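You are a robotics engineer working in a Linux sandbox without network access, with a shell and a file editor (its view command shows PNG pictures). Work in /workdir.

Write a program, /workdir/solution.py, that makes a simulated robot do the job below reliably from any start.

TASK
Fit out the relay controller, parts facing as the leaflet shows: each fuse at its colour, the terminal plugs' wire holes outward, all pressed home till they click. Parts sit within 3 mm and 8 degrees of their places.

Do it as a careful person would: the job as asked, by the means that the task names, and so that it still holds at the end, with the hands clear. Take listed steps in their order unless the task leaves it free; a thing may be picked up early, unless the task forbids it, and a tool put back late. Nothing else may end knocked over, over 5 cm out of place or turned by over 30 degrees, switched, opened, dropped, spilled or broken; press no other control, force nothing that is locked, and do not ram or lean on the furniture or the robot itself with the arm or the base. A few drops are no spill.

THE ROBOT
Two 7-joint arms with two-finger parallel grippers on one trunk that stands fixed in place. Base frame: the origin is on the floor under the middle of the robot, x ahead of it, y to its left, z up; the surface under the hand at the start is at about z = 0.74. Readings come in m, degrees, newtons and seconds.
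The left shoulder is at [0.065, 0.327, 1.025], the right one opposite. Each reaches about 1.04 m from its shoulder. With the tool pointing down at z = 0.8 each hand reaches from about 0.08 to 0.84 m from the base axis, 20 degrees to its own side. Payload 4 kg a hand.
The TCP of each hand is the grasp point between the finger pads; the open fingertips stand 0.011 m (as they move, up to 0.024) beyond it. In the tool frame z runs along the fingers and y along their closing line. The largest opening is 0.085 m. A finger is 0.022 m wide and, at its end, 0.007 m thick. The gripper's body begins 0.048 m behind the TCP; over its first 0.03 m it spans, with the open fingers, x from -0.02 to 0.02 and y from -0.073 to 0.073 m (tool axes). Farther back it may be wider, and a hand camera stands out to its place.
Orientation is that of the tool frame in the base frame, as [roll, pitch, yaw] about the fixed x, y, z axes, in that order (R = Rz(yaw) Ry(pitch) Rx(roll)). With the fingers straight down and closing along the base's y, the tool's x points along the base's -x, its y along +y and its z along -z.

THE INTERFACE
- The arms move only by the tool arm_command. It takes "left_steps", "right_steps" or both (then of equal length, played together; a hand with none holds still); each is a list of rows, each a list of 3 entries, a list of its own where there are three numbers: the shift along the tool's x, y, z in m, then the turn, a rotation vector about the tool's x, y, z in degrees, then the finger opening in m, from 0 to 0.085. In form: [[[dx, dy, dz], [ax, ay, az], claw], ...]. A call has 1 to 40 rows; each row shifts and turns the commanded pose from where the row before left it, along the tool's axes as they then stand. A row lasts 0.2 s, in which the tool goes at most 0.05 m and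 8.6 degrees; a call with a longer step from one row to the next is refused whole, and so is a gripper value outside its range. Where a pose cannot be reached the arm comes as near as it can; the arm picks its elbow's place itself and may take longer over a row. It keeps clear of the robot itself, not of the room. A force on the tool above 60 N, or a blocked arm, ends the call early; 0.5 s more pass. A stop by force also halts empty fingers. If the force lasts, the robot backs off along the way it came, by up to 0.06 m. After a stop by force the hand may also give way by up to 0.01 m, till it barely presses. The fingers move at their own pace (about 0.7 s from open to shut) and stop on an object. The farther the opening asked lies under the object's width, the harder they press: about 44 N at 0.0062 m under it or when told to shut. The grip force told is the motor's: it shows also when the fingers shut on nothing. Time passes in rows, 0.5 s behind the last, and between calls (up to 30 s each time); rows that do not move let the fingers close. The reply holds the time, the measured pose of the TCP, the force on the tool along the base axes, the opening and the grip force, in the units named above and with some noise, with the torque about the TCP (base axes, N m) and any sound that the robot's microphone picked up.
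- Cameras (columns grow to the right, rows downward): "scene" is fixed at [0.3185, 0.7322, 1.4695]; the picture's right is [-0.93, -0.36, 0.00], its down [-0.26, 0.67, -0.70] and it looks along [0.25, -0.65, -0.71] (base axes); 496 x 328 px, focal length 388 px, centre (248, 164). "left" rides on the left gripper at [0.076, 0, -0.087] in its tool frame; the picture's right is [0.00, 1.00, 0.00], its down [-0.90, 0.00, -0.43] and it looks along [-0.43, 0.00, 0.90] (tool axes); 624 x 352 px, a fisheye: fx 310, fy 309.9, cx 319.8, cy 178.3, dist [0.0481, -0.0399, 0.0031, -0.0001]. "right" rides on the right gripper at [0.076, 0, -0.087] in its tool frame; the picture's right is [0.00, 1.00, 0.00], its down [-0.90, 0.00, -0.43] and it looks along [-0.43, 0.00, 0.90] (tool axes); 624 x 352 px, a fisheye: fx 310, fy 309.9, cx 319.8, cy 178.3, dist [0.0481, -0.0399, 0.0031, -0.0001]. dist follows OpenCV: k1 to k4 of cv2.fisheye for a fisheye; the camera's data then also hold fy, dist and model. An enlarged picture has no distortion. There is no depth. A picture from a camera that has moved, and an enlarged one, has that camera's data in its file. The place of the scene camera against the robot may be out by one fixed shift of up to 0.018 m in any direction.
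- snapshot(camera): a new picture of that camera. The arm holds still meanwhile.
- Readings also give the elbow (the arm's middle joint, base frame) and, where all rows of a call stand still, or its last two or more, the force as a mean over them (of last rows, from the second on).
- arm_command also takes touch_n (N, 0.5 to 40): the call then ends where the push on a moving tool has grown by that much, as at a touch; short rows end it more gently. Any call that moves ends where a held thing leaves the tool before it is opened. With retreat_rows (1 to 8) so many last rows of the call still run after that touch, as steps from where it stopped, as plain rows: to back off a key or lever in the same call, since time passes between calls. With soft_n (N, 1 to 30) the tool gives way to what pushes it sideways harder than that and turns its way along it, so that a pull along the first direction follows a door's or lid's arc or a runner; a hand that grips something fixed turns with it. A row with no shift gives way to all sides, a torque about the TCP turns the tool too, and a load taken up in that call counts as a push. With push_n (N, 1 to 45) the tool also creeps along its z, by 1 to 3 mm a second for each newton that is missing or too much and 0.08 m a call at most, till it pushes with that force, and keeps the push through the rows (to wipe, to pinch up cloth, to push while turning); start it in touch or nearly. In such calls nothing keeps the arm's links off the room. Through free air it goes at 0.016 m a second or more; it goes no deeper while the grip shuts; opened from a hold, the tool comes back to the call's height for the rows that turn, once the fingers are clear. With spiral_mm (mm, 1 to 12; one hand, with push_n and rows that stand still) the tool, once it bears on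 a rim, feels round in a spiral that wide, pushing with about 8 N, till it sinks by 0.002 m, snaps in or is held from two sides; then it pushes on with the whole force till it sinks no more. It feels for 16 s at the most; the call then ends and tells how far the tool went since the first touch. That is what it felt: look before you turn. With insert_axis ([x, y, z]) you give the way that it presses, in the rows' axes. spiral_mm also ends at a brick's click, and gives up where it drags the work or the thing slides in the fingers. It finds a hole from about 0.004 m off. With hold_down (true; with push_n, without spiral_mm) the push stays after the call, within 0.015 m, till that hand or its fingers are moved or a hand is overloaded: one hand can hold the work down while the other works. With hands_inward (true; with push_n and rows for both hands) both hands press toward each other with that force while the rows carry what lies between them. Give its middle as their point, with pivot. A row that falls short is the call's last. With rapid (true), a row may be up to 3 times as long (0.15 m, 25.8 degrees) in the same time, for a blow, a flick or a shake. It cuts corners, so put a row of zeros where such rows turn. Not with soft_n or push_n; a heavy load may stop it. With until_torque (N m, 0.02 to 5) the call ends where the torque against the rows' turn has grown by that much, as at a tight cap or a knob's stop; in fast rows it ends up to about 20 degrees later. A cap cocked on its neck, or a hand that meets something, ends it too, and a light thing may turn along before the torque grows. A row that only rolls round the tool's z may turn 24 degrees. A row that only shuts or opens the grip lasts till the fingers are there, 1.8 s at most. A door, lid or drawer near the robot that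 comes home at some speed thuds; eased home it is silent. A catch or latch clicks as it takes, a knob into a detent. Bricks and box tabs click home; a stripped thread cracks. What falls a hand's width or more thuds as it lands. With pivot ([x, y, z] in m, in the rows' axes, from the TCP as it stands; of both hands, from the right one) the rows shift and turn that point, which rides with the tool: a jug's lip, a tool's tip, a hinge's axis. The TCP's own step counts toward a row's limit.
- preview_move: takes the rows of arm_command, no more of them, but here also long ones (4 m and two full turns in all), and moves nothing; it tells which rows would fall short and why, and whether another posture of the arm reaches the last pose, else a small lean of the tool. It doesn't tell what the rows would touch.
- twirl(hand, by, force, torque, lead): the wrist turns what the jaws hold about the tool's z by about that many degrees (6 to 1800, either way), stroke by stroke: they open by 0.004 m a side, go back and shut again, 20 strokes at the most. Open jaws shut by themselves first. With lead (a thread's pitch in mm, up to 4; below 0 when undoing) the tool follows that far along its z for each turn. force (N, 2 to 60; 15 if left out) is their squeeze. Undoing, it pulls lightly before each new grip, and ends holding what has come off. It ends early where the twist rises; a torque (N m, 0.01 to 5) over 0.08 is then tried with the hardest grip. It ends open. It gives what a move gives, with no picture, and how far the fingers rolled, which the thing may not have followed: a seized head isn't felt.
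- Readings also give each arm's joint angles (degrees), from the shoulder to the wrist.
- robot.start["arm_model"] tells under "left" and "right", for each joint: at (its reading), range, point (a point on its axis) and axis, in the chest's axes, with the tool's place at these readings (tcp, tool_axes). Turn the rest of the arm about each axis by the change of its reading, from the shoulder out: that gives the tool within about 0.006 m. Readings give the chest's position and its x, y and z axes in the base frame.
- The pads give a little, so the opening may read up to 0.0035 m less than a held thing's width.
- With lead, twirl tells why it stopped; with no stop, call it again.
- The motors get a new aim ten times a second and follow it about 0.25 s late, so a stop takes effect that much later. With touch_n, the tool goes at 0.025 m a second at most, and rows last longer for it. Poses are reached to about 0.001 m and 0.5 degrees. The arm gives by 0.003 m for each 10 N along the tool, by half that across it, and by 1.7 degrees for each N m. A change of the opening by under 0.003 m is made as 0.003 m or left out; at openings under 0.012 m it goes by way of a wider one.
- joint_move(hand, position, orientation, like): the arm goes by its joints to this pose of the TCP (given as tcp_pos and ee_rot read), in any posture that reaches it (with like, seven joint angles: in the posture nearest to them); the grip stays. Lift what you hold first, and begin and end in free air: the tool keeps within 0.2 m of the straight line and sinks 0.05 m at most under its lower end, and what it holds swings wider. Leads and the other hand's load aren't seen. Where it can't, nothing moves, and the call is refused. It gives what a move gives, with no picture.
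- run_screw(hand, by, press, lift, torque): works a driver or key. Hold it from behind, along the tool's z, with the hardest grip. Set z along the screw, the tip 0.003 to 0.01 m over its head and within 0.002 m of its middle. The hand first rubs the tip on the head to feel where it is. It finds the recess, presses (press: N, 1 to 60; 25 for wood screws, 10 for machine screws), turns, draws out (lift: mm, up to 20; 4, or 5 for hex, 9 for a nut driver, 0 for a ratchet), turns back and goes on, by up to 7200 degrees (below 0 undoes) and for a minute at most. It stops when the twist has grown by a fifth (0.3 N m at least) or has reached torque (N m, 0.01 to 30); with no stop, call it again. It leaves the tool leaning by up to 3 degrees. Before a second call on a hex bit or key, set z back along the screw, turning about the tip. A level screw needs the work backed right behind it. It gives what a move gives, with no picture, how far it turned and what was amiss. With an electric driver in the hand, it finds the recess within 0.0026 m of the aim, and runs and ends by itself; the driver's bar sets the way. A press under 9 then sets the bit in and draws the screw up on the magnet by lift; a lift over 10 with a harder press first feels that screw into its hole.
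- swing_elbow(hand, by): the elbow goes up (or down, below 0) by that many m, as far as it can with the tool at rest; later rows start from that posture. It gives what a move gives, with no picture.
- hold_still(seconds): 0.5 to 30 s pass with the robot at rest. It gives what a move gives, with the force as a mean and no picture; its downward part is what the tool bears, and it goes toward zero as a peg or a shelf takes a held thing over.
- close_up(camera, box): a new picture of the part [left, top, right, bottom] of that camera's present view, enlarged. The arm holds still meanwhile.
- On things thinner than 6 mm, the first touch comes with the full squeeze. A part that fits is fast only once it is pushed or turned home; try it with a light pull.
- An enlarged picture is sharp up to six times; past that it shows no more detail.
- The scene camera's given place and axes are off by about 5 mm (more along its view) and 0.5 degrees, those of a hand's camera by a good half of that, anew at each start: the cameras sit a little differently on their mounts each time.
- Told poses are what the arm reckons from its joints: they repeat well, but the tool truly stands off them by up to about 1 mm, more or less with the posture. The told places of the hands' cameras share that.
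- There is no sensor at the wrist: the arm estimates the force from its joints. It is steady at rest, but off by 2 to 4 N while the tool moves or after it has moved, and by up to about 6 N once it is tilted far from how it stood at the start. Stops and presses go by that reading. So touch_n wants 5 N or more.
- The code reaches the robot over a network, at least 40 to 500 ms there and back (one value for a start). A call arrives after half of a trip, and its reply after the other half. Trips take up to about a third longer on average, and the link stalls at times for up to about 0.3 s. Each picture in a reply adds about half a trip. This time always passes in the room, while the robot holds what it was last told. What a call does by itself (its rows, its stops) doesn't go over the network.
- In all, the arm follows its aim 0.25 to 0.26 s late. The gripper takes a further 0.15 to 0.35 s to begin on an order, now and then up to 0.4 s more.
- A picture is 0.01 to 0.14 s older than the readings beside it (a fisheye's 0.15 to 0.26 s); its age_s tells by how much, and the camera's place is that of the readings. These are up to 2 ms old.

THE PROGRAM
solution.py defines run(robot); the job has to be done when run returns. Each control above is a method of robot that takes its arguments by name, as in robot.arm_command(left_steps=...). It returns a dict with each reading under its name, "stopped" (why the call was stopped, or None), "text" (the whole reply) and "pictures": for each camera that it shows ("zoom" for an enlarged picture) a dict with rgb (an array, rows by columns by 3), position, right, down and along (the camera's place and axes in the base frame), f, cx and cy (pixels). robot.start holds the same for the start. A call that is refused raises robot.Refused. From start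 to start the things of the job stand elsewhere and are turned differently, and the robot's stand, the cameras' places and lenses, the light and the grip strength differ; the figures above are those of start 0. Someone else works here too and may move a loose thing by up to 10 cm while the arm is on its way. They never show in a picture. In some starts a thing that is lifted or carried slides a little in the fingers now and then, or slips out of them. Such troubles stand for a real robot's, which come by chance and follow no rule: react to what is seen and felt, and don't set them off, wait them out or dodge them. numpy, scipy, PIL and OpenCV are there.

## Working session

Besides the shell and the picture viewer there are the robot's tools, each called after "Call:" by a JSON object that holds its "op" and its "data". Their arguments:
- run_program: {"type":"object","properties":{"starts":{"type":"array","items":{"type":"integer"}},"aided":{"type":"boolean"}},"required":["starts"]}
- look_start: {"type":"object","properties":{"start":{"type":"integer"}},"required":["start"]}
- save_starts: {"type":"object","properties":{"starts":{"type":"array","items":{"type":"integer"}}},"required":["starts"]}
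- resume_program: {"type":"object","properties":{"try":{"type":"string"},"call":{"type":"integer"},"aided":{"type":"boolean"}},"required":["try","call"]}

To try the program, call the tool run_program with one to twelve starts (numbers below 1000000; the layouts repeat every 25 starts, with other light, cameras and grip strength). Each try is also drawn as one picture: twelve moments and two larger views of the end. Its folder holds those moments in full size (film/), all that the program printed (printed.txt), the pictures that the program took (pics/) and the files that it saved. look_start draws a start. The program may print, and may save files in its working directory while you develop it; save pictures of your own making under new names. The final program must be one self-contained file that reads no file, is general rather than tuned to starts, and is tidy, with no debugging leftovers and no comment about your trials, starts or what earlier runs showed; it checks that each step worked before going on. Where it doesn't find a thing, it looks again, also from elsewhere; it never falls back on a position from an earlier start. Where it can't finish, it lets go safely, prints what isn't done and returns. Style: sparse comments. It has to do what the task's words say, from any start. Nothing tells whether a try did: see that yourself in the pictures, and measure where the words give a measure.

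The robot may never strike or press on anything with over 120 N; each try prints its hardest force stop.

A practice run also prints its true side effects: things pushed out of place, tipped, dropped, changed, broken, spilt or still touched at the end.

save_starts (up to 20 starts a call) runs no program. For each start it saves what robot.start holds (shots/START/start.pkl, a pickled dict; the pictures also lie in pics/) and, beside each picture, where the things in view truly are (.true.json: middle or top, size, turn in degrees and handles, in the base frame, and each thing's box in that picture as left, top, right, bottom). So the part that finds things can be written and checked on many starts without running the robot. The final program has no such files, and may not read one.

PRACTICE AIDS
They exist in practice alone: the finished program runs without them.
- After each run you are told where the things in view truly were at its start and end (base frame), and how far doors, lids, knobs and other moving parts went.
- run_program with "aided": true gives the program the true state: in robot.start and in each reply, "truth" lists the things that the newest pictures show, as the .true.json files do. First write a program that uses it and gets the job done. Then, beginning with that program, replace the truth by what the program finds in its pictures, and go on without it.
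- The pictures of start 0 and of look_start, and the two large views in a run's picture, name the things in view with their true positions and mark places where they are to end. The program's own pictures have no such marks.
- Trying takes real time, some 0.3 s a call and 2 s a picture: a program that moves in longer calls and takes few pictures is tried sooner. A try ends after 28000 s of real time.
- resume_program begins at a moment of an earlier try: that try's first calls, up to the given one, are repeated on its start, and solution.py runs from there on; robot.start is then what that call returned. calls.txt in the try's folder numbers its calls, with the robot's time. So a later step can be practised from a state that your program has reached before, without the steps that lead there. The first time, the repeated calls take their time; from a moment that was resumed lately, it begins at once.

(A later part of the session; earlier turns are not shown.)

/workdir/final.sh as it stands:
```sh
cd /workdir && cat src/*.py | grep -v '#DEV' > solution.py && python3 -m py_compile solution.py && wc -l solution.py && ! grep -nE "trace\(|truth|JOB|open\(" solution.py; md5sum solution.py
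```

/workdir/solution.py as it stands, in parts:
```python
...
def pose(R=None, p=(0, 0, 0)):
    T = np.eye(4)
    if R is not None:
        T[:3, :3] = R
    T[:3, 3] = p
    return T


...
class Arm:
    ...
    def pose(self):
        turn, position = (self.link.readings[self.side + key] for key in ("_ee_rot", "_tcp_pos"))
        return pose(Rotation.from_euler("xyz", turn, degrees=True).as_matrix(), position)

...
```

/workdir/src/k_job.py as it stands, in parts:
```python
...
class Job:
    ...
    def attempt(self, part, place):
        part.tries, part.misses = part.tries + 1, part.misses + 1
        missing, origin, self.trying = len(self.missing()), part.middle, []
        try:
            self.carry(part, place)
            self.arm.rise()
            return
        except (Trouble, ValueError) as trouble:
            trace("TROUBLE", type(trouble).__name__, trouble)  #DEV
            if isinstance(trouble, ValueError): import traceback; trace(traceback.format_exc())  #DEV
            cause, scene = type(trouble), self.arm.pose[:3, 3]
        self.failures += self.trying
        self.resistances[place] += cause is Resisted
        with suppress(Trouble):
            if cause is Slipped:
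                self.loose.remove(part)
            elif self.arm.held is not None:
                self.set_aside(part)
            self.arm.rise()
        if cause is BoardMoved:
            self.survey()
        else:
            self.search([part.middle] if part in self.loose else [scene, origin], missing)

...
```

```bash
cd /workdir; grep -E "control|drawn|sunken|TROUBLE|SURVEY" runs/054_start60/trace.txt | cut -c1-150 | head -50
```

```text
  68.6    found control module [ 0.64 -0.02  0.76] err [-3.6 -0.7  7.4] tilt 6/1 yaw -166/-168.0
  68.6 SURVEY 6 16 missing []
  68.6 control module -> table 0 right [ 0.64 -0.02  0.76] tilt 6 lean 6>0 w 28 cost 6.1  
  91.6  sunken [0.48 1.27 1.27] err [-6.1 -1.1 -1.2] tilt 0/1 yaw -164/-168.0
  95.5  sunken [1.25 1.25 1.25] err [-0.4 -0.7 -1.1] tilt 0/1 yaw -168/-168.0
 141.3    drawn [3.3 0.8 1. ] [-20.9  -1.2  -1.7] 36.5
 172.9    drawn [8.4 1.7 5.2] [-16.4   1.8   1.3] 36.9
 204.6    drawn [9.5 2.1 4.9] [-18.1   1.1   1.3] 37.3
 209.2 TROUBLE Trouble the control module had caught on the board's edge
 222.0 control module -> seat right [ 0.64 -0.02  0.75] tilt 0 lean 0>0 w 28 cost 2.6  
 233.6  sunken [1.01 1.01 1.01] err [-0.7 -0.8 -1.2] tilt 0/3 yaw -167/-168.0
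 242.1  sunken [1.09 1.09 1.09] err [-0.6 -0.7 -1. ] tilt 0/3 yaw -168/-168.0
 252.0 TROUBLE Trouble the fingers did not close on the control module
 265.3 control module -> seat right [ 0.64 -0.02  0.76] tilt 0 lean 0>0 w 28 cost 1.3  
 269.5  sunken [1.37 1.37 1.37] err [ 0.4  0.3 -1.4] tilt 0/3 yaw -168/-168.0
 273.4  sunken [1.36 1.36 1.36] err [ 0.6  0.1 -1.6] tilt 0/3 yaw -168/-168.0
 319.1    drawn [3.2 0.8 0.3] [-20.8  -4.2   1.1] 36.4
 350.7    drawn [14.1  2.6 -9.1] [  3.5   7.8 -10.5] 37.1
 382.4    drawn [14.2  2.5 -9.1] [ 1.1  6.1 -9.2] 37.1
 388.6 TROUBLE Trouble the control module had caught on the board's edge
 394.0 control module -> seat right [ 0.65 -0.02  0.75] tilt 0 lean 10>10 w 28 cost 2.2  
 398.0  sunken [1.37 1.37 1.37] err [-0.6  0.3  0.3] tilt 0/1 yaw -168/-168.0
 423.3 control module -> shove right [21.   36.37  0.  ] -4.17
 448.1  sunken [0.6  1.42] err [-7.  -2.   0.7] tilt 0/1 yaw -169/-168.0
 510.1 SURVEY 6 16 missing []
 510.1 control module -> seat right [ 0.64 -0.02  0.75] tilt 0 lean 10>10 w 28 cost 2.4  
 518.7  sunken [1.38 1.39 1.38] err [-0.6  0.2  0.4] tilt 0/1 yaw -168/-168.0
 568.4    drawn [ 2.4  0.6 -0.3] [-22.1  -4.4  -3.4] 36.6
 600.1    drawn [ 4.   1.2 -0.3] [-23.4  -4.8  -1.7] 37.0
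 631.7    drawn [ 5.6  1.5 -0.3] [-22.   -3.9  -2.9] 36.6
 636.5 TROUBLE Trouble the control module had caught on the board's edge
 642.0 control module -> seat right [ 0.65 -0.02  0.75] tilt 0 lean 10>10 w 28 cost 2.2  
 645.9  sunken [1.26 1.27 1.27 0.93] err [ 0.1 -0.2  0.5] tilt 0/2 yaw -168/-168.0
 696.7    drawn [ 2.5  0.8 -0.2] [-22.4  -4.8  -0.4] 36.4
 728.4    drawn [ 3.4  1.2 -0.4] [-22.1  -4.2  -0.6] 37.4
 760.0    drawn [ 4.5  1.4 -0.4] [-23.5  -4.3  -1.3] 36.8
 765.5 TROUBLE Trouble the control module had caught on the board's edge
 770.8 control module -> seat right [ 0.65 -0.02  0.75] tilt 3 lean 8>10 w 28 cost 1.9  
 824.0    drawn [17.7 -0.4  6.5] [ 0.6  0.1 -0.7] 36.7
 824.0 TROUBLE Trouble the control module had caught on the board's edge
 844.1 control module -> seat right [0.4  0.18 0.75] tilt 3 lean 3>0 w 28 cost 0.8  
 894.7  HOME control module
```

```bash
cd /workdir && bash final.sh; awk 'length>125' solution.py | wc -l; python3 -m pyflakes solution.py 2>&1 | head -5; cp solution.py solution_v6_clean.py; rm -rf src_v6; cp -r src src_v6
```

```text
2258 solution.py
59:    return float(np.degrees(np.arccos(np.clip((np.trace(R) - 1) / 2, -1, 1))))
6336d28fd175e6d51d2653ecf5cdbe97  solution.py
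0
python3.13: No module named pyflakes
```

Call:
{"op": "run_program", "data": {"starts": [64,65,66,67]}}

```text
start 64: the program ran to its end; ended at 1578 s after 842 calls; force stops 0; side effects: none; picture: runs/055_start64/film.png
truly, at the start (base frame, m): red fuse middle [0.547, 0.293, 0.742], turned -110.0 degrees; blue fuse middle [0.63, 0.327, 0.754], turned -90.0 degrees; yellow fuse middle [0.674, 0.205, 0.742], turned -61.0 degrees; green fuse middle [0.664, 0.312, 0.742], turned 58.0 degrees; green terminal plug middle [0.668, 0.393, 0.746], turned 159.0 degrees; green terminal plug middle [0.47, 0.256, 0.756], turned -99.0 degrees; green terminal plug middle [0.559, 0.237, 0.746], turned -18.0 degrees; green terminal plug middle [0.575, 0.189, 0.746], turned 167.0 degrees; blue display module middle [0.46, -0.152, 0.749], turned 24.0 degrees; purple control module middle [0.803, -0.332, 0.749], turned 40.0 degrees; red radio module middle [0.619, -0.055, 0.759], turned -88.0 degrees; white knob middle [0.713, -0.187, 0.748], turned -87.0 degrees; orange relay middle [0.752, 0.41, 0.75], turned -10.0 degrees; orange relay middle [0.797, 0.319, 0.75], turned -20.0 degrees; orange relay middle [0.763, 0.241, 0.75], turned -130.0 degrees; orange relay middle [0.763, 0.107, 0.75], turned -24.0 degrees
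truly, at the end (base frame, m): red fuse middle [0.6, 0.078, 0.764], turned 90.0 degrees; blue fuse middle [0.6, 0.037, 0.764], turned -90.0 degrees; yellow fuse middle [0.6, -0.004, 0.764], turned 90.0 degrees; green fuse middle [0.6, -0.045, 0.764], turned 90.0 degrees; green terminal plug middle [0.556, -0.045, 0.766], turned -90.0 degrees; green terminal plug middle [0.556, 0.078, 0.766], turned -90.0 degrees; green terminal plug middle [0.556, 0.037, 0.766], turned -90.0 degrees; green terminal plug middle [0.556, -0.004, 0.766], turned -90.0 degrees; blue display module middle [0.656, -0.106, 0.764], turned -90.0 degrees; purple control module middle [0.608, -0.106, 0.764], turned -90.0 degrees; red radio module middle [0.619, -0.055, 0.759], turned -90.0 degrees; white knob middle [0.56, -0.128, 0.77], turned -38.0 degrees; orange relay middle [0.648, 0.078, 0.775], turned 90.0 degrees; orange relay middle [0.648, -0.046, 0.775], turned -90.0 degrees; orange relay middle [0.648, -0.005, 0.775], turned -90.0 degrees; orange relay middle [0.648, 0.036, 0.775], turned -90.0 degrees
Not fitted: radio module

start 65: the program ran to its end; ended at 1702 s after 832 calls; force stops 0; side effects: none; picture: runs/055_start65/film.png
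truly, at the start (base frame, m): red fuse middle [0.433, 0.115, 0.742], turned -56.0 degrees; blue fuse middle [0.51, 0.403, 0.742], turned -25.0 degrees; yellow fuse middle [0.599, 0.083, 0.742], turned 108.0 degrees; green fuse middle [0.621, 0.233, 0.742], turned -120.0 degrees; green terminal plug middle [0.537, 0.345, 0.746], turned 149.0 degrees; green terminal plug middle [0.505, 0.229, 0.756], turned -90.0 degrees; green terminal plug middle [0.415, 0.19, 0.746], turned 141.0 degrees; green terminal plug middle [0.42, -0.023, 0.746], turned 77.0 degrees; blue display module middle [0.694, -0.215, 0.749], turned -51.0 degrees; purple control module middle [0.357, -0.367, 0.749], turned -70.0 degrees; red radio module middle [0.336, -0.109, 0.754], turned -147.0 degrees; white knob middle [0.681, -0.046, 0.748], turned -160.0 degrees; orange relay middle [0.647, 0.376, 0.75], turned 41.0 degrees; orange relay middle [0.665, 0.229, 0.765], turned -90.0 degrees; orange relay middle [0.722, 0.175, 0.75], turned 103.0 degrees; orange relay middle [0.702, 0.02, 0.75], turned 5.0 degrees
truly, at the end (base frame, m): red fuse middle [0.55, 0.028, 0.764], turned -90.0 degrees; blue fuse middle [0.55, -0.013, 0.764], turned 90.0 degrees; yellow fuse middle [0.55, -0.054, 0.764], turned -90.0 degrees; green fuse middle [0.55, -0.095, 0.764], turned 90.0 degrees; green terminal plug middle [0.506, -0.095, 0.766], turned -90.0 degrees; green terminal plug middle [0.506, 0.028, 0.766], turned -90.0 degrees; green terminal plug middle [0.506, -0.013, 0.766], turned -90.0 degrees; green terminal plug middle [0.506, -0.054, 0.766], turned -90.0 degrees; blue display module middle [0.606, -0.156, 0.764], turned -90.0 degrees; purple control module middle [0.558, -0.156, 0.764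], turned -90.0 degrees; red radio module middle [0.51, -0.138, 0.769], turned -90.0 degrees; white knob middle [0.51, -0.178, 0.77], turned -172.0 degrees; orange relay middle [0.598, -0.013, 0.775], turned -90.0 degrees; orange relay middle [0.598, 0.028, 0.775], turned -90.0 degrees; orange relay middle [0.598, -0.095, 0.775], turned 90.0 degrees; orange relay middle [0.598, -0.054, 0.775], turned -90.0 degrees
All parts are fitted.

start 66: the program ran to its end; ended at 1107 s after 667 calls; force stops 0; side effects: none; picture: runs/055_start66/film.png
truly, at the start (base frame, m): red fuse middle [0.634, 0.036, 0.754], turned -91.0 degrees; blue fuse middle [0.498, 0.135, 0.742], turned 177.0 degrees; yellow fuse middle [0.633, -0.012, 0.754], turned -91.0 degrees; green fuse middle [0.466, 0.061, 0.742], turned 37.0 degrees; green terminal plug middle [0.472, 0.1, 0.746], turned -51.0 degrees; green terminal plug middle [0.555, 0.079, 0.756], turned -90.0 degrees; green terminal plug middle [0.506, -0.063, 0.746], turned -155.0 degrees; green terminal plug middle [0.456, -0.032, 0.746], turned 152.0 degrees; blue display module middle [0.539, -0.556, 0.749], turned -177.0 degrees; purple control module middle [0.441, -0.233, 0.749], turned 157.0 degrees; red radio module middle [0.569, -0.429, 0.754], turned 148.0 degrees; white knob middle [0.675, -0.675, 0.748], turned -95.0 degrees; orange relay middle [0.854, 0.123, 0.75], turned -17.0 degrees; orange relay middle [0.703, 0.088, 0.765], turned -90.0 degrees; orange relay middle [0.703, 0.04, 0.765], turned -90.0 degrees; orange relay middle [0.72, -0.08, 0.75], turned 92.0 degrees
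truly, at the end (base frame, m): red fuse middle [0.6, -0.122, 0.764], turned -90.0 degrees; blue fuse middle [0.6, -0.163, 0.764], turned 90.0 degrees; yellow fuse middle [0.6, -0.204, 0.764], turned -90.0 degrees; green fuse middle [0.6, -0.245, 0.764], turned 90.0 degrees; green terminal plug middle [0.556, -0.204, 0.766], turned -90.0 degrees; green terminal plug middle [0.556, -0.122, 0.766], turned -90.0 degrees; green terminal plug middle [0.556, -0.245, 0.766], turned -90.0 degrees; green terminal plug middle [0.555, -0.163, 0.766], turned -90.0 degrees; blue display module middle [0.656, -0.306, 0.764], turned -90.0 degrees; purple control module middle [0.608, -0.306, 0.764], turned -90.0 degrees; red radio module middle [0.56, -0.288, 0.769], turned -90.0 degrees; white knob middle [0.56, -0.328, 0.77], turned -44.0 degrees; orange relay middle [0.648, -0.245, 0.775], turned -90.0 degrees; orange relay middle [0.648, -0.122, 0.775], turned -90.0 degrees; orange relay middle [0.647, -0.163, 0.775], turned 90.0 degrees; orange relay middle [0.648, -0.204, 0.775], turned 90.0 degrees
All parts are fitted.

start 67: the program ran to its end; ended at 1823 s after 914 calls; force stops 0; side effects: none; picture: runs/055_start67/film.png
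truly, at the start (base frame, m): red fuse middle [0.609, 0.155, 0.742], turned -30.0 degrees; blue fuse middle [0.58, 0.277, 0.754], turned -90.0 degrees; yellow fuse middle [0.667, 0.079, 0.742], turned -89.0 degrees; green fuse middle [0.451, 0.229, 0.742], turned 95.0 degrees; green terminal plug middle [0.371, 0.285, 0.746], turned -69.0 degrees; green terminal plug middle [0.381, 0.161, 0.746], turned 130.0 degrees; green terminal plug middle [0.505, 0.181, 0.756], turned -90.0 degrees; green terminal plug middle [0.517, 0.083, 0.748], turned -114.0 degrees; blue display module middle [0.65, -0.195, 0.751], turned -170.0 degrees; purple control module middle [0.55, -0.5, 0.749], turned -10.0 degrees; red radio module middle [0.704, -0.357, 0.754], turned 146.0 degrees; white knob middle [0.65, -0.247, 0.748], turned -168.0 degrees; orange relay middle [0.641, 0.387, 0.75], turned 24.0 degrees; orange relay middle [0.665, 0.229, 0.765], turned -90.0 degrees; orange relay middle [0.804, 0.18, 0.75], turned 151.0 degrees; orange relay middle [0.665, 0.133, 0.765], turned -90.0 degrees
truly, at the end (base frame, m): red fuse middle [0.55, 0.028, 0.764], turned 90.0 degrees; blue fuse middle [0.55, -0.013, 0.764], turned -90.0 degrees; yellow fuse middle [0.55, -0.054, 0.764], turned 90.0 degrees; green fuse middle [0.55, -0.095, 0.764], turned -90.0 degrees; green terminal plug middle [0.506, -0.013, 0.766], turned -90.0 degrees; green terminal plug middle [0.506, -0.054, 0.766], turned -90.0 degrees; green terminal plug middle [0.506, 0.028, 0.766], turned -90.0 degrees; green terminal plug middle [0.506, -0.095, 0.766], turned -90.0 degrees; blue display module middle [0.606, -0.156, 0.764], turned -90.0 degrees; purple control module middle [0.558, -0.156, 0.764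], turned -90.0 degrees; red radio module middle [0.51, -0.138, 0.769], turned -90.0 degrees; white knob middle [0.51, -0.178, 0.77], turned -122.0 degrees; orange relay middle [0.598, -0.054, 0.775], turned 90.0 degrees; orange relay middle [0.598, 0.028, 0.775], turned -90.0 degrees; orange relay middle [0.598, -0.094, 0.775], turned 90.0 degrees; orange relay middle [0.598, -0.013, 0.775], turned -90.0 degrees
All parts are fitted.
```

```bash
cd /workdir && python3 - <<'E'
p='src/k_job.py'; s=open(p).read()
s=s.replace('''            cause, scene = type(trouble), self.arm.pose[:3, 3]
''','''            print(f"Setback with the {part.name}: {trouble}")
            cause, scene = type(trouble), self.arm.pose[:3, 3]
''')
open(p,'w').write(s)
E
bash final.sh; cp solution.py solution_v6_clean.py; rm -rf src_v6; cp -r src src_v6
```

```text
2259 solution.py
59:    return float(np.degrees(np.arccos(np.clip((np.trace(R) - 1) / 2, -1, 1))))
41e4b1c7f2a7f0d784a9f3b73665af51  solution.py
```

Call:
{"op": "run_program", "data": {"starts": [68,69,70,71,72,73,74,75]}}

```text
start 68: the program ran to its end; ended at 1628 s after 836 calls; force stops 0; side effects: none; picture: runs/056_start68/film.png
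truly, at the start (base frame, m): red fuse middle [0.63, 0.181, 0.754], turned -90.0 degrees; blue fuse middle [0.575, 0.208, 0.742], turned -121.0 degrees; yellow fuse middle [0.63, 0.133, 0.754], turned -90.0 degrees; green fuse middle [0.63, 0.229, 0.754], turned -90.0 degrees; green terminal plug middle [0.505, 0.285, 0.746], turned -129.0 degrees; green terminal plug middle [0.433, 0.138, 0.756], turned -74.0 degrees; green terminal plug middle [0.538, 0.099, 0.746], turned -96.0 degrees; green terminal plug middle [0.616, 0.07, 0.749], turned -20.0 degrees; blue display module middle [0.516, -0.217, 0.749], turned 138.0 degrees; purple control module middle [0.754, -0.228, 0.749], turned 125.0 degrees; red radio module middle [0.741, -0.327, 0.754], turned -175.0 degrees; white knob middle [0.797, -0.46, 0.748], turned -110.0 degrees; orange relay middle [0.774, 0.287, 0.75], turned 60.0 degrees; orange relay middle [0.876, 0.218, 0.75], turned 2.0 degrees; orange relay middle [0.675, 0.232, 0.75], turned -97.0 degrees; orange relay middle [0.771, 0.03, 0.75], turned -106.0 degrees
truly, at the end (base frame, m): red fuse middle [0.6, 0.028, 0.764], turned -90.0 degrees; blue fuse middle [0.6, -0.013, 0.764], turned 90.0 degrees; yellow fuse middle [0.6, -0.054, 0.764], turned -90.0 degrees; green fuse middle [0.6, -0.095, 0.764], turned -90.0 degrees; green terminal plug middle [0.556, -0.013, 0.766], turned -90.0 degrees; green terminal plug middle [0.556, 0.028, 0.766], turned -90.0 degrees; green terminal plug middle [0.556, -0.054, 0.766], turned -90.0 degrees; green terminal plug middle [0.556, -0.095, 0.766], turned -90.0 degrees; blue display module middle [0.656, -0.156, 0.764], turned -91.0 degrees; purple control module middle [0.608, -0.156, 0.764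], turned -90.0 degrees; red radio module middle [0.56, -0.138, 0.769], turned -90.0 degrees; white knob middle [0.56, -0.178, 0.77], turned 1.0 degrees; orange relay middle [0.648, -0.054, 0.775], turned 90.0 degrees; orange relay middle [0.648, -0.095, 0.775], turned 90.0 degrees; orange relay middle [0.648, 0.028, 0.775], turned -90.0 degrees; orange relay middle [0.648, -0.014, 0.775], turned -90.0 degrees
Setback with the display module: the part left the fingers
Setback with the display module: the part left the fingers
Setback with the relay: the relay does not stand in its socket
Setback with the relay: the fingers did not close on the relay
All parts are fitted.

start 69: the program ran to its end; ended at 3696 s after 1748 calls; force stops 0; side effects: none; picture: runs/056_start69/film.png
truly, at the start (base frame, m): red fuse middle [0.508, 0.191, 0.742], turned -87.0 degrees; blue fuse middle [0.662, 0.418, 0.742], turned -169.0 degrees; yellow fuse middle [0.683, 0.168, 0.742], turned -173.0 degrees; green fuse middle [0.702, 0.315, 0.742], turned -117.0 degrees; green terminal plug middle [0.564, 0.367, 0.746], turned 96.0 degrees; green terminal plug middle [0.409, 0.208, 0.746], turned -69.0 degrees; green terminal plug middle [0.484, 0.24, 0.746], turned 157.0 degrees; green terminal plug middle [0.473, 0.044, 0.746], turned 176.0 degrees; blue display module middle [0.453, -0.349, 0.749], turned -130.0 degrees; purple control module middle [0.663, -0.429, 0.749], turned -116.0 degrees; red radio module middle [0.639, -0.082, 0.759], turned -115.0 degrees; white knob middle [0.73, -0.104, 0.748], turned -129.0 degrees; orange relay middle [0.884, 0.299, 0.75], turned 107.0 degrees; orange relay middle [0.76, 0.218, 0.765], turned -81.0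 degrees; orange relay middle [0.768, 0.171, 0.765], turned -81.0 degrees; orange relay middle [0.731, 0.043, 0.75], turned 4.0 degrees
truly, at the end (base frame, m): red fuse middle [0.6, 0.078, 0.764], turned 90.0 degrees; blue fuse middle [0.6, 0.037, 0.764], turned 90.0 degrees; yellow fuse middle [0.6, -0.004, 0.764], turned 90.0 degrees; green fuse middle [0.6, -0.045, 0.764], turned 90.0 degrees; green terminal plug middle [0.556, -0.045, 0.766], turned -90.0 degrees; green terminal plug middle [0.556, 0.078, 0.766], turned -91.0 degrees; green terminal plug middle [0.556, -0.004, 0.766], turned -90.0 degrees; green terminal plug middle [0.556, 0.037, 0.766], turned -90.0 degrees; blue display module middle [0.659, -0.106, 0.767], turned -90.0 degrees; purple control module middle [0.608, -0.106, 0.764], turned -90.0 degrees; red radio module middle [0.639, -0.082, 0.759], turned -116.0 degrees; white knob middle [0.56, -0.128, 0.77], turned -119.0 degrees; orange relay middle [0.648, -0.045, 0.775], turned -90.0 degrees; orange relay middle [0.648, 0.078, 0.775], turned -90.0 degrees; orange relay middle [0.648, 0.037, 0.775], turned -90.0 degrees; orange relay middle [0.648, -0.004, 0.775], turned 90.0 degrees
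Setback with the radio module: the radio module does not come away
Setback with the plug: the part left the fingers
Setback with the plug: the hand did not get there
Setback with the display module: the part left the fingers
Setback with the display module: the display module is not where it was
Setback with the display module: the part does not enter its socket
Setback with the display module: the part does not enter its socket
Setback with the display module: the part does not enter its socket
Setback with the radio module: the radio module does not come away
Setback with the relay: the part left the fingers
Setback with the radio module: the radio module does not come away
Setback with the display module: the part does not enter its socket
Setback with the display module: the display module does not click
Setback with the display module: the display module does not stand in its socket
Setback with the display module: the display module does not sit right in the fingers
Setback with the display module: the display module does not stand in its socket
Not fitted: display module, radio module

start 70: the program ran to its end; ended at 1201 s after 714 calls; force stops 0; side effects: none; picture: runs/056_start70/film.png
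truly, at the start (base frame, m): red fuse middle [0.502, 0.116, 0.742], turned -3.0 degrees; blue fuse middle [0.652, 0.35, 0.742], turned -105.0 degrees; yellow fuse middle [0.732, 0.033, 0.742], turned 19.0 degrees; green fuse middle [0.528, 0.059, 0.742], turned -100.0 degrees; green terminal plug middle [0.484, 0.276, 0.746], turned 45.0 degrees; green terminal plug middle [0.555, 0.179, 0.756], turned -90.0 degrees; green terminal plug middle [0.41, 0.056, 0.746], turned -129.0 degrees; green terminal plug middle [0.468, 0.012, 0.746], turned -73.0 degrees; blue display module middle [0.627, -0.297, 0.749], turned 0.0 degrees; purple control module middle [0.705, -0.332, 0.749], turned -95.0 degrees; red radio module middle [0.533, -0.35, 0.754], turned -87.0 degrees; white knob middle [0.765, -0.156, 0.748], turned 54.0 degrees; orange relay middle [0.782, 0.281, 0.75], turned -115.0 degrees; orange relay middle [0.715, 0.179, 0.765], turned -90.0 degrees; orange relay middle [0.788, 0.067, 0.75], turned 113.0 degrees; orange relay middle [0.673, 0.025, 0.753], turned 90.0 degrees
truly, at the end (base frame, m): red fuse middle [0.6, -0.022, 0.764], turned 90.0 degrees; blue fuse middle [0.6, -0.063, 0.764], turned 90.0 degrees; yellow fuse middle [0.6, -0.104, 0.764], turned 90.0 degrees; green fuse middle [0.6, -0.145, 0.764], turned 90.0 degrees; green terminal plug middle [0.556, -0.145, 0.766], turned -90.0 degrees; green terminal plug middle [0.556, -0.022, 0.766], turned -90.0 degrees; green terminal plug middle [0.555, -0.063, 0.766], turned -90.0 degrees; green terminal plug middle [0.556, -0.104, 0.766], turned -90.0 degrees; blue display module middle [0.656, -0.206, 0.764], turned -90.0 degrees; purple control module middle [0.608, -0.206, 0.764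], turned -90.0 degrees; red radio module middle [0.56, -0.188, 0.769], turned -90.0 degrees; white knob middle [0.56, -0.228, 0.77], turned 163.0 degrees; orange relay middle [0.648, -0.104, 0.775], turned 90.0 degrees; orange relay middle [0.648, -0.063, 0.775], turned -90.0 degrees; orange relay middle [0.648, -0.145, 0.775], turned 90.0 degrees; orange relay middle [0.648, -0.022, 0.775], turned -90.0 degrees
All parts are fitted.

start 71: the program ran to its end; ended at 1450 s after 736 calls; force stops 0; side effects: none; picture: runs/056_start71/film.png
truly, at the start (base frame, m): red fuse middle [0.597, 0.156, 0.742], turned 1.0 degrees; blue fuse middle [0.725, 0.33, 0.742], turned -23.0 degrees; yellow fuse middle [0.726, 0.034, 0.742], turned 5.0 degrees; green fuse middle [0.63, 0.179, 0.754], turned -90.0 degrees; green terminal plug middle [0.462, 0.129, 0.746], turned 104.0 degrees; green terminal plug middle [0.437, 0.084, 0.746], turned 30.0 degrees; green terminal plug middle [0.402, 0.033, 0.746], turned 28.0 degrees; green terminal plug middle [0.475, -0.083, 0.746], turned 179.0 degrees; blue display module middle [0.771, -0.475, 0.749], turned -144.0 degrees; purple control module middle [0.473, -0.357, 0.749], turned -121.0 degrees; red radio module middle [0.692, -0.407, 0.753], turned -66.0 degrees; white knob middle [0.764, -0.392, 0.748], turned 143.0 degrees; orange relay middle [0.883, 0.142, 0.75], turned -143.0 degrees; orange relay middle [0.761, 0.212, 0.75], turned -93.0 degrees; orange relay middle [0.813, 0.152, 0.75], turned 110.0 degrees; orange relay middle [0.779, -0.008, 0.75], turned 135.0 degrees
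truly, at the end (base frame, m): red fuse middle [0.6, -0.022, 0.764], turned 90.0 degrees; blue fuse middle [0.6, -0.063, 0.764], turned 90.0 degrees; yellow fuse middle [0.6, -0.104, 0.764], turned 90.0 degrees; green fuse middle [0.6, -0.145, 0.764], turned -90.0 degrees; green terminal plug middle [0.556, -0.104, 0.766], turned -90.0 degrees; green terminal plug middle [0.556, -0.063, 0.766], turned -90.0 degrees; green terminal plug middle [0.556, -0.022, 0.766], turned -90.0 degrees; green terminal plug middle [0.556, -0.145, 0.766], turned -90.0 degrees; blue display module middle [0.656, -0.206, 0.764], turned -90.0 degrees; purple control module middle [0.608, -0.206, 0.764], turned -90.0 degrees; red radio module middle [0.56, -0.188, 0.769], turned -90.0 degrees; white knob middle [0.56, -0.228, 0.77], turned 75.0 degrees; orange relay middle [0.648, -0.146, 0.775], turned -90.0 degrees; orange relay middle [0.648, -0.023, 0.775], turned -90.0 degrees; orange relay middle [0.648, -0.104, 0.775], turned 90.0 degrees; orange relay middle [0.648, -0.063, 0.775], turned 90.0 degrees
All parts are fitted.

start 72: the program ran to its end; ended at 1429 s after 815 calls; force stops 0; side effects: none; picture: runs/056_start72/film.png
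truly, at the start (base frame, m): red fuse middle [0.569, 0.195, 0.754], turned -93.0 degrees; blue fuse middle [0.574, 0.291, 0.754], turned -93.0 degrees; yellow fuse middle [0.591, 0.082, 0.743], turned 140.0 degrees; green fuse middle [0.611, 0.158, 0.742], turned -8.0 degrees; green terminal plug middle [0.356, 0.25, 0.746], turned -96.0 degrees; green terminal plug middle [0.403, 0.212, 0.746], turned -174.0 degrees; green terminal plug middle [0.378, 0.057, 0.746], turned 159.0 degrees; green terminal plug middle [0.346, 0.013, 0.746], turned -64.0 degrees; blue display module middle [0.358, -0.249, 0.749], turned 145.0 degrees; purple control module middle [0.523, -0.453, 0.749], turned -1.0 degrees; red radio module middle [0.665, -0.148, 0.754], turned 62.0 degrees; white knob middle [0.668, -0.425, 0.748], turned -90.0 degrees; orange relay middle [0.75, 0.347, 0.75], turned -56.0 degrees; orange relay middle [0.665, 0.229, 0.765], turned -90.0 degrees; orange relay middle [0.624, 0.19, 0.75], turned 95.0 degrees; orange relay middle [0.65, 0.084, 0.75], turned 165.0 degrees
truly, at the end (base frame, m): red fuse middle [0.55, 0.028, 0.764], turned -90.0 degrees; blue fuse middle [0.55, -0.013, 0.764], turned -90.0 degrees; yellow fuse middle [0.55, -0.054, 0.764], turned 90.0 degrees; green fuse middle [0.55, -0.095, 0.764], turned -90.0 degrees; green terminal plug middle [0.506, -0.013, 0.766], turned -90.0 degrees; green terminal plug middle [0.506, -0.095, 0.766], turned -89.0 degrees; green terminal plug middle [0.506, -0.054, 0.766], turned -89.0 degrees; green terminal plug middle [0.506, 0.028, 0.766], turned -89.0 degrees; blue display module middle [0.606, -0.156, 0.764], turned -90.0 degrees; purple control module middle [0.558, -0.156, 0.764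], turned -90.0 degrees; red radio module middle [0.51, -0.138, 0.769], turned -90.0 degrees; white knob middle [0.51, -0.178, 0.77], turned 0.0 degrees; orange relay middle [0.598, -0.095, 0.775], turned -90.0 degrees; orange relay middle [0.598, 0.028, 0.775], turned -90.0 degrees; orange relay middle [0.598, -0.013, 0.775], turned -90.0 degrees; orange relay middle [0.598, -0.054, 0.775], turned 90.0 degrees
Setback with the red fuse: the part left the fingers
Setback with the green fuse: the part left the fingers
Setback with the green fuse: the fingers did not close on the green fuse
Setback with the display module: the part left the fingers
Setback with the relay: the fingers met something on the way
All parts are fitted.

start 73: the program ran to its end; ended at 2008 s after 921 calls; force stops 0; side effects: none; picture: runs/056_start73/film.png
truly, at the start (base frame, m): red fuse middle [0.672, 0.223, 0.742], turned -97.0 degrees; blue fuse middle [0.521, 0.434, 0.742], turned -113.0 degrees; yellow fuse middle [0.607, 0.15, 0.742], turned -126.0 degrees; green fuse middle [0.605, 0.249, 0.742], turned -10.0 degrees; green terminal plug middle [0.457, 0.355, 0.746], turned 150.0 degrees; green terminal plug middle [0.49, 0.291, 0.746], turned -90.0 degrees; green terminal plug middle [0.401, 0.24, 0.746], turned -113.0 degrees; green terminal plug middle [0.474, 0.049, 0.746], turned -99.0 degrees; blue display module middle [0.481, -0.282, 0.749], turned -177.0 degrees; purple control module middle [0.751, -0.447, 0.749], turned -52.0 degrees; red radio module middle [0.47, -0.372, 0.754], turned 57.0 degrees; white knob middle [0.463, -0.016, 0.748], turned 4.0 degrees; orange relay middle [0.686, 0.388, 0.75], turned 80.0 degrees; orange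 relay middle [0.835, 0.175, 0.75], turned -48.0 degrees; orange relay middle [0.714, 0.213, 0.765], turned -91.0 degrees; orange relay middle [0.713, 0.165, 0.765], turned -91.0 degrees
truly, at the end (base frame, m): red fuse middle [0.6, 0.078, 0.764], turned 90.0 degrees; blue fuse middle [0.6, 0.037, 0.764], turned 90.0 degrees; yellow fuse middle [0.6, -0.004, 0.764], turned 90.0 degrees; green fuse middle [0.6, -0.045, 0.764], turned 90.0 degrees; green terminal plug middle [0.556, 0.037, 0.766], turned -90.0 degrees; green terminal plug middle [0.556, -0.045, 0.766], turned -91.0 degrees; green terminal plug middle [0.556, 0.078, 0.766], turned -90.0 degrees; green terminal plug middle [0.556, -0.004, 0.766], turned -90.0 degrees; blue display module middle [0.656, -0.106, 0.764], turned -90.0 degrees; purple control module middle [0.608, -0.106, 0.764], turned -90.0 degrees; red radio module middle [0.56, -0.088, 0.769], turned -91.0 degrees; white knob middle [0.56, -0.128, 0.77], turned 20.0 degrees; orange relay middle [0.648, -0.046, 0.775], turned -90.0 degrees; orange relay middle [0.648, -0.005, 0.775], turned -90.0 degrees; orange relay middle [0.648, 0.037, 0.775], turned -90.0 degrees; orange relay middle [0.648, 0.078, 0.775], turned -90.0 degrees
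Setback with the blue fuse: the fingers did not close on the blue fuse
Setback with the plug: joint_move was refused: it found no way there; nothing moved
Setback with the plug: the part does not enter its socket
Setback with the relay: the hand did not get there
Setback with the relay: out of reach
Setback with the relay: out of reach
All parts are fitted.

start 74: the program ran to its end; ended at 1446 s after 785 calls; force stops 0; side effects: none; picture: runs/056_start74/film.png
truly, at the start (base frame, m): red fuse middle [0.63, 0.131, 0.754], turned -90.0 degrees; blue fuse middle [0.631, 0.262, 0.742], turned 95.0 degrees; yellow fuse middle [0.63, 0.083, 0.754], turned -90.0 degrees; green fuse middle [0.669, 0.174, 0.742], turned -122.0 degrees; green terminal plug middle [0.594, 0.352, 0.746], turned 89.0 degrees; green terminal plug middle [0.512, 0.176, 0.746], turned -75.0 degrees; green terminal plug middle [0.504, 0.017, 0.746], turned -93.0 degrees; green terminal plug middle [0.574, 0.046, 0.746], turned -76.0 degrees; blue display module middle [0.708, -0.297, 0.749], turned 123.0 degrees; purple control module middle [0.446, -0.255, 0.749], turned 102.0 degrees; red radio module middle [0.535, -0.313, 0.754], turned -123.0 degrees; white knob middle [0.509, -0.369, 0.748], turned -19.0 degrees; orange relay middle [0.721, 0.299, 0.75], turned -15.0 degrees; orange relay middle [0.862, 0.206, 0.75], turned 169.0 degrees; orange relay middle [0.906, 0.102, 0.75], turned 87.0 degrees; orange relay middle [0.82, 0.093, 0.75], turned 28.0 degrees
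truly, at the end (base frame, m): red fuse middle [0.6, -0.022, 0.764], turned -90.0 degrees; blue fuse middle [0.6, -0.063, 0.764], turned 90.0 degrees; yellow fuse middle [0.6, -0.104, 0.764], turned -90.0 degrees; green fuse middle [0.6, -0.145, 0.764], turned 90.0 degrees; green terminal plug middle [0.556, -0.145, 0.766], turned -90.0 degrees; green terminal plug middle [0.556, -0.063, 0.766], turned -90.0 degrees; green terminal plug middle [0.556, -0.022, 0.766], turned -90.0 degrees; green terminal plug middle [0.556, -0.104, 0.766], turned -90.0 degrees; blue display module middle [0.656, -0.206, 0.764], turned -90.0 degrees; purple control module middle [0.608, -0.206, 0.764], turned -90.0 degrees; red radio module middle [0.56, -0.188, 0.769], turned -90.0 degrees; white knob middle [0.56, -0.228, 0.77], turned 67.0 degrees; orange relay middle [0.648, -0.022, 0.775], turned 90.0 degrees; orange relay middle [0.648, -0.104, 0.775], turned 90.0 degrees; orange relay middle [0.648, -0.145, 0.775], turned -90.0 degrees; orange relay middle [0.648, -0.064, 0.775], turned -90.0 degrees
All parts are fitted.

start 75: the program ran to its end; ended at 1282 s after 726 calls; force stops 0; side effects: none; picture: runs/056_start75/film.png
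truly, at the start (base frame, m): red fuse middle [0.553, 0.197, 0.742], turned -171.0 degrees; blue fuse middle [0.56, 0.437, 0.742], turned -57.0 degrees; yellow fuse middle [0.531, 0.119, 0.745], turned -63.0 degrees; green fuse middle [0.58, 0.279, 0.754], turned -90.0 degrees; green terminal plug middle [0.406, 0.311, 0.746], turned 138.0 degrees; green terminal plug middle [0.371, 0.181, 0.746], turned 78.0 degrees; green terminal plug middle [0.423, 0.149, 0.746], turned -127.0 degrees; green terminal plug middle [0.451, 0.06, 0.746], turned 172.0 degrees; blue display module middle [0.691, 0.074, 0.749], turned 132.0 degrees; purple control module middle [0.654, -0.198, 0.749], turned 71.0 degrees; red radio module middle [0.356, -0.023, 0.754], turned 125.0 degrees; white knob middle [0.705, -0.342, 0.748], turned 163.0 degrees; orange relay middle [0.738, 0.317, 0.75], turned 171.0 degrees; orange relay middle [0.734, 0.241, 0.75], turned -145.0 degrees; orange relay middle [0.665, 0.231, 0.765], turned -90.0 degrees; orange relay middle [0.629, 0.164, 0.75], turned -88.0 degrees
truly, at the end (base frame, m): red fuse middle [0.55, 0.078, 0.764], turned -90.0 degrees; blue fuse middle [0.55, 0.037, 0.764], turned 90.0 degrees; yellow fuse middle [0.55, -0.004, 0.764], turned 90.0 degrees; green fuse middle [0.55, -0.045, 0.764], turned -90.0 degrees; green terminal plug middle [0.506, 0.037, 0.766], turned -90.0 degrees; green terminal plug middle [0.506, 0.078, 0.766], turned -90.0 degrees; green terminal plug middle [0.506, -0.004, 0.766], turned -90.0 degrees; green terminal plug middle [0.506, -0.045, 0.766], turned -90.0 degrees; blue display module middle [0.606, -0.106, 0.764], turned -90.0 degrees; purple control module middle [0.558, -0.106, 0.764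], turned -90.0 degrees; red radio module middle [0.51, -0.088, 0.769], turned -90.0 degrees; white knob middle [0.51, -0.128, 0.77], turned -132.0 degrees; orange relay middle [0.598, -0.045, 0.775], turned 90.0 degrees; orange relay middle [0.598, -0.005, 0.775], turned -90.0 degrees; orange relay middle [0.598, 0.078, 0.775], turned -90.0 degrees; orange relay middle [0.598, 0.036, 0.775], turned -90.0 degrees
All parts are fitted.
```

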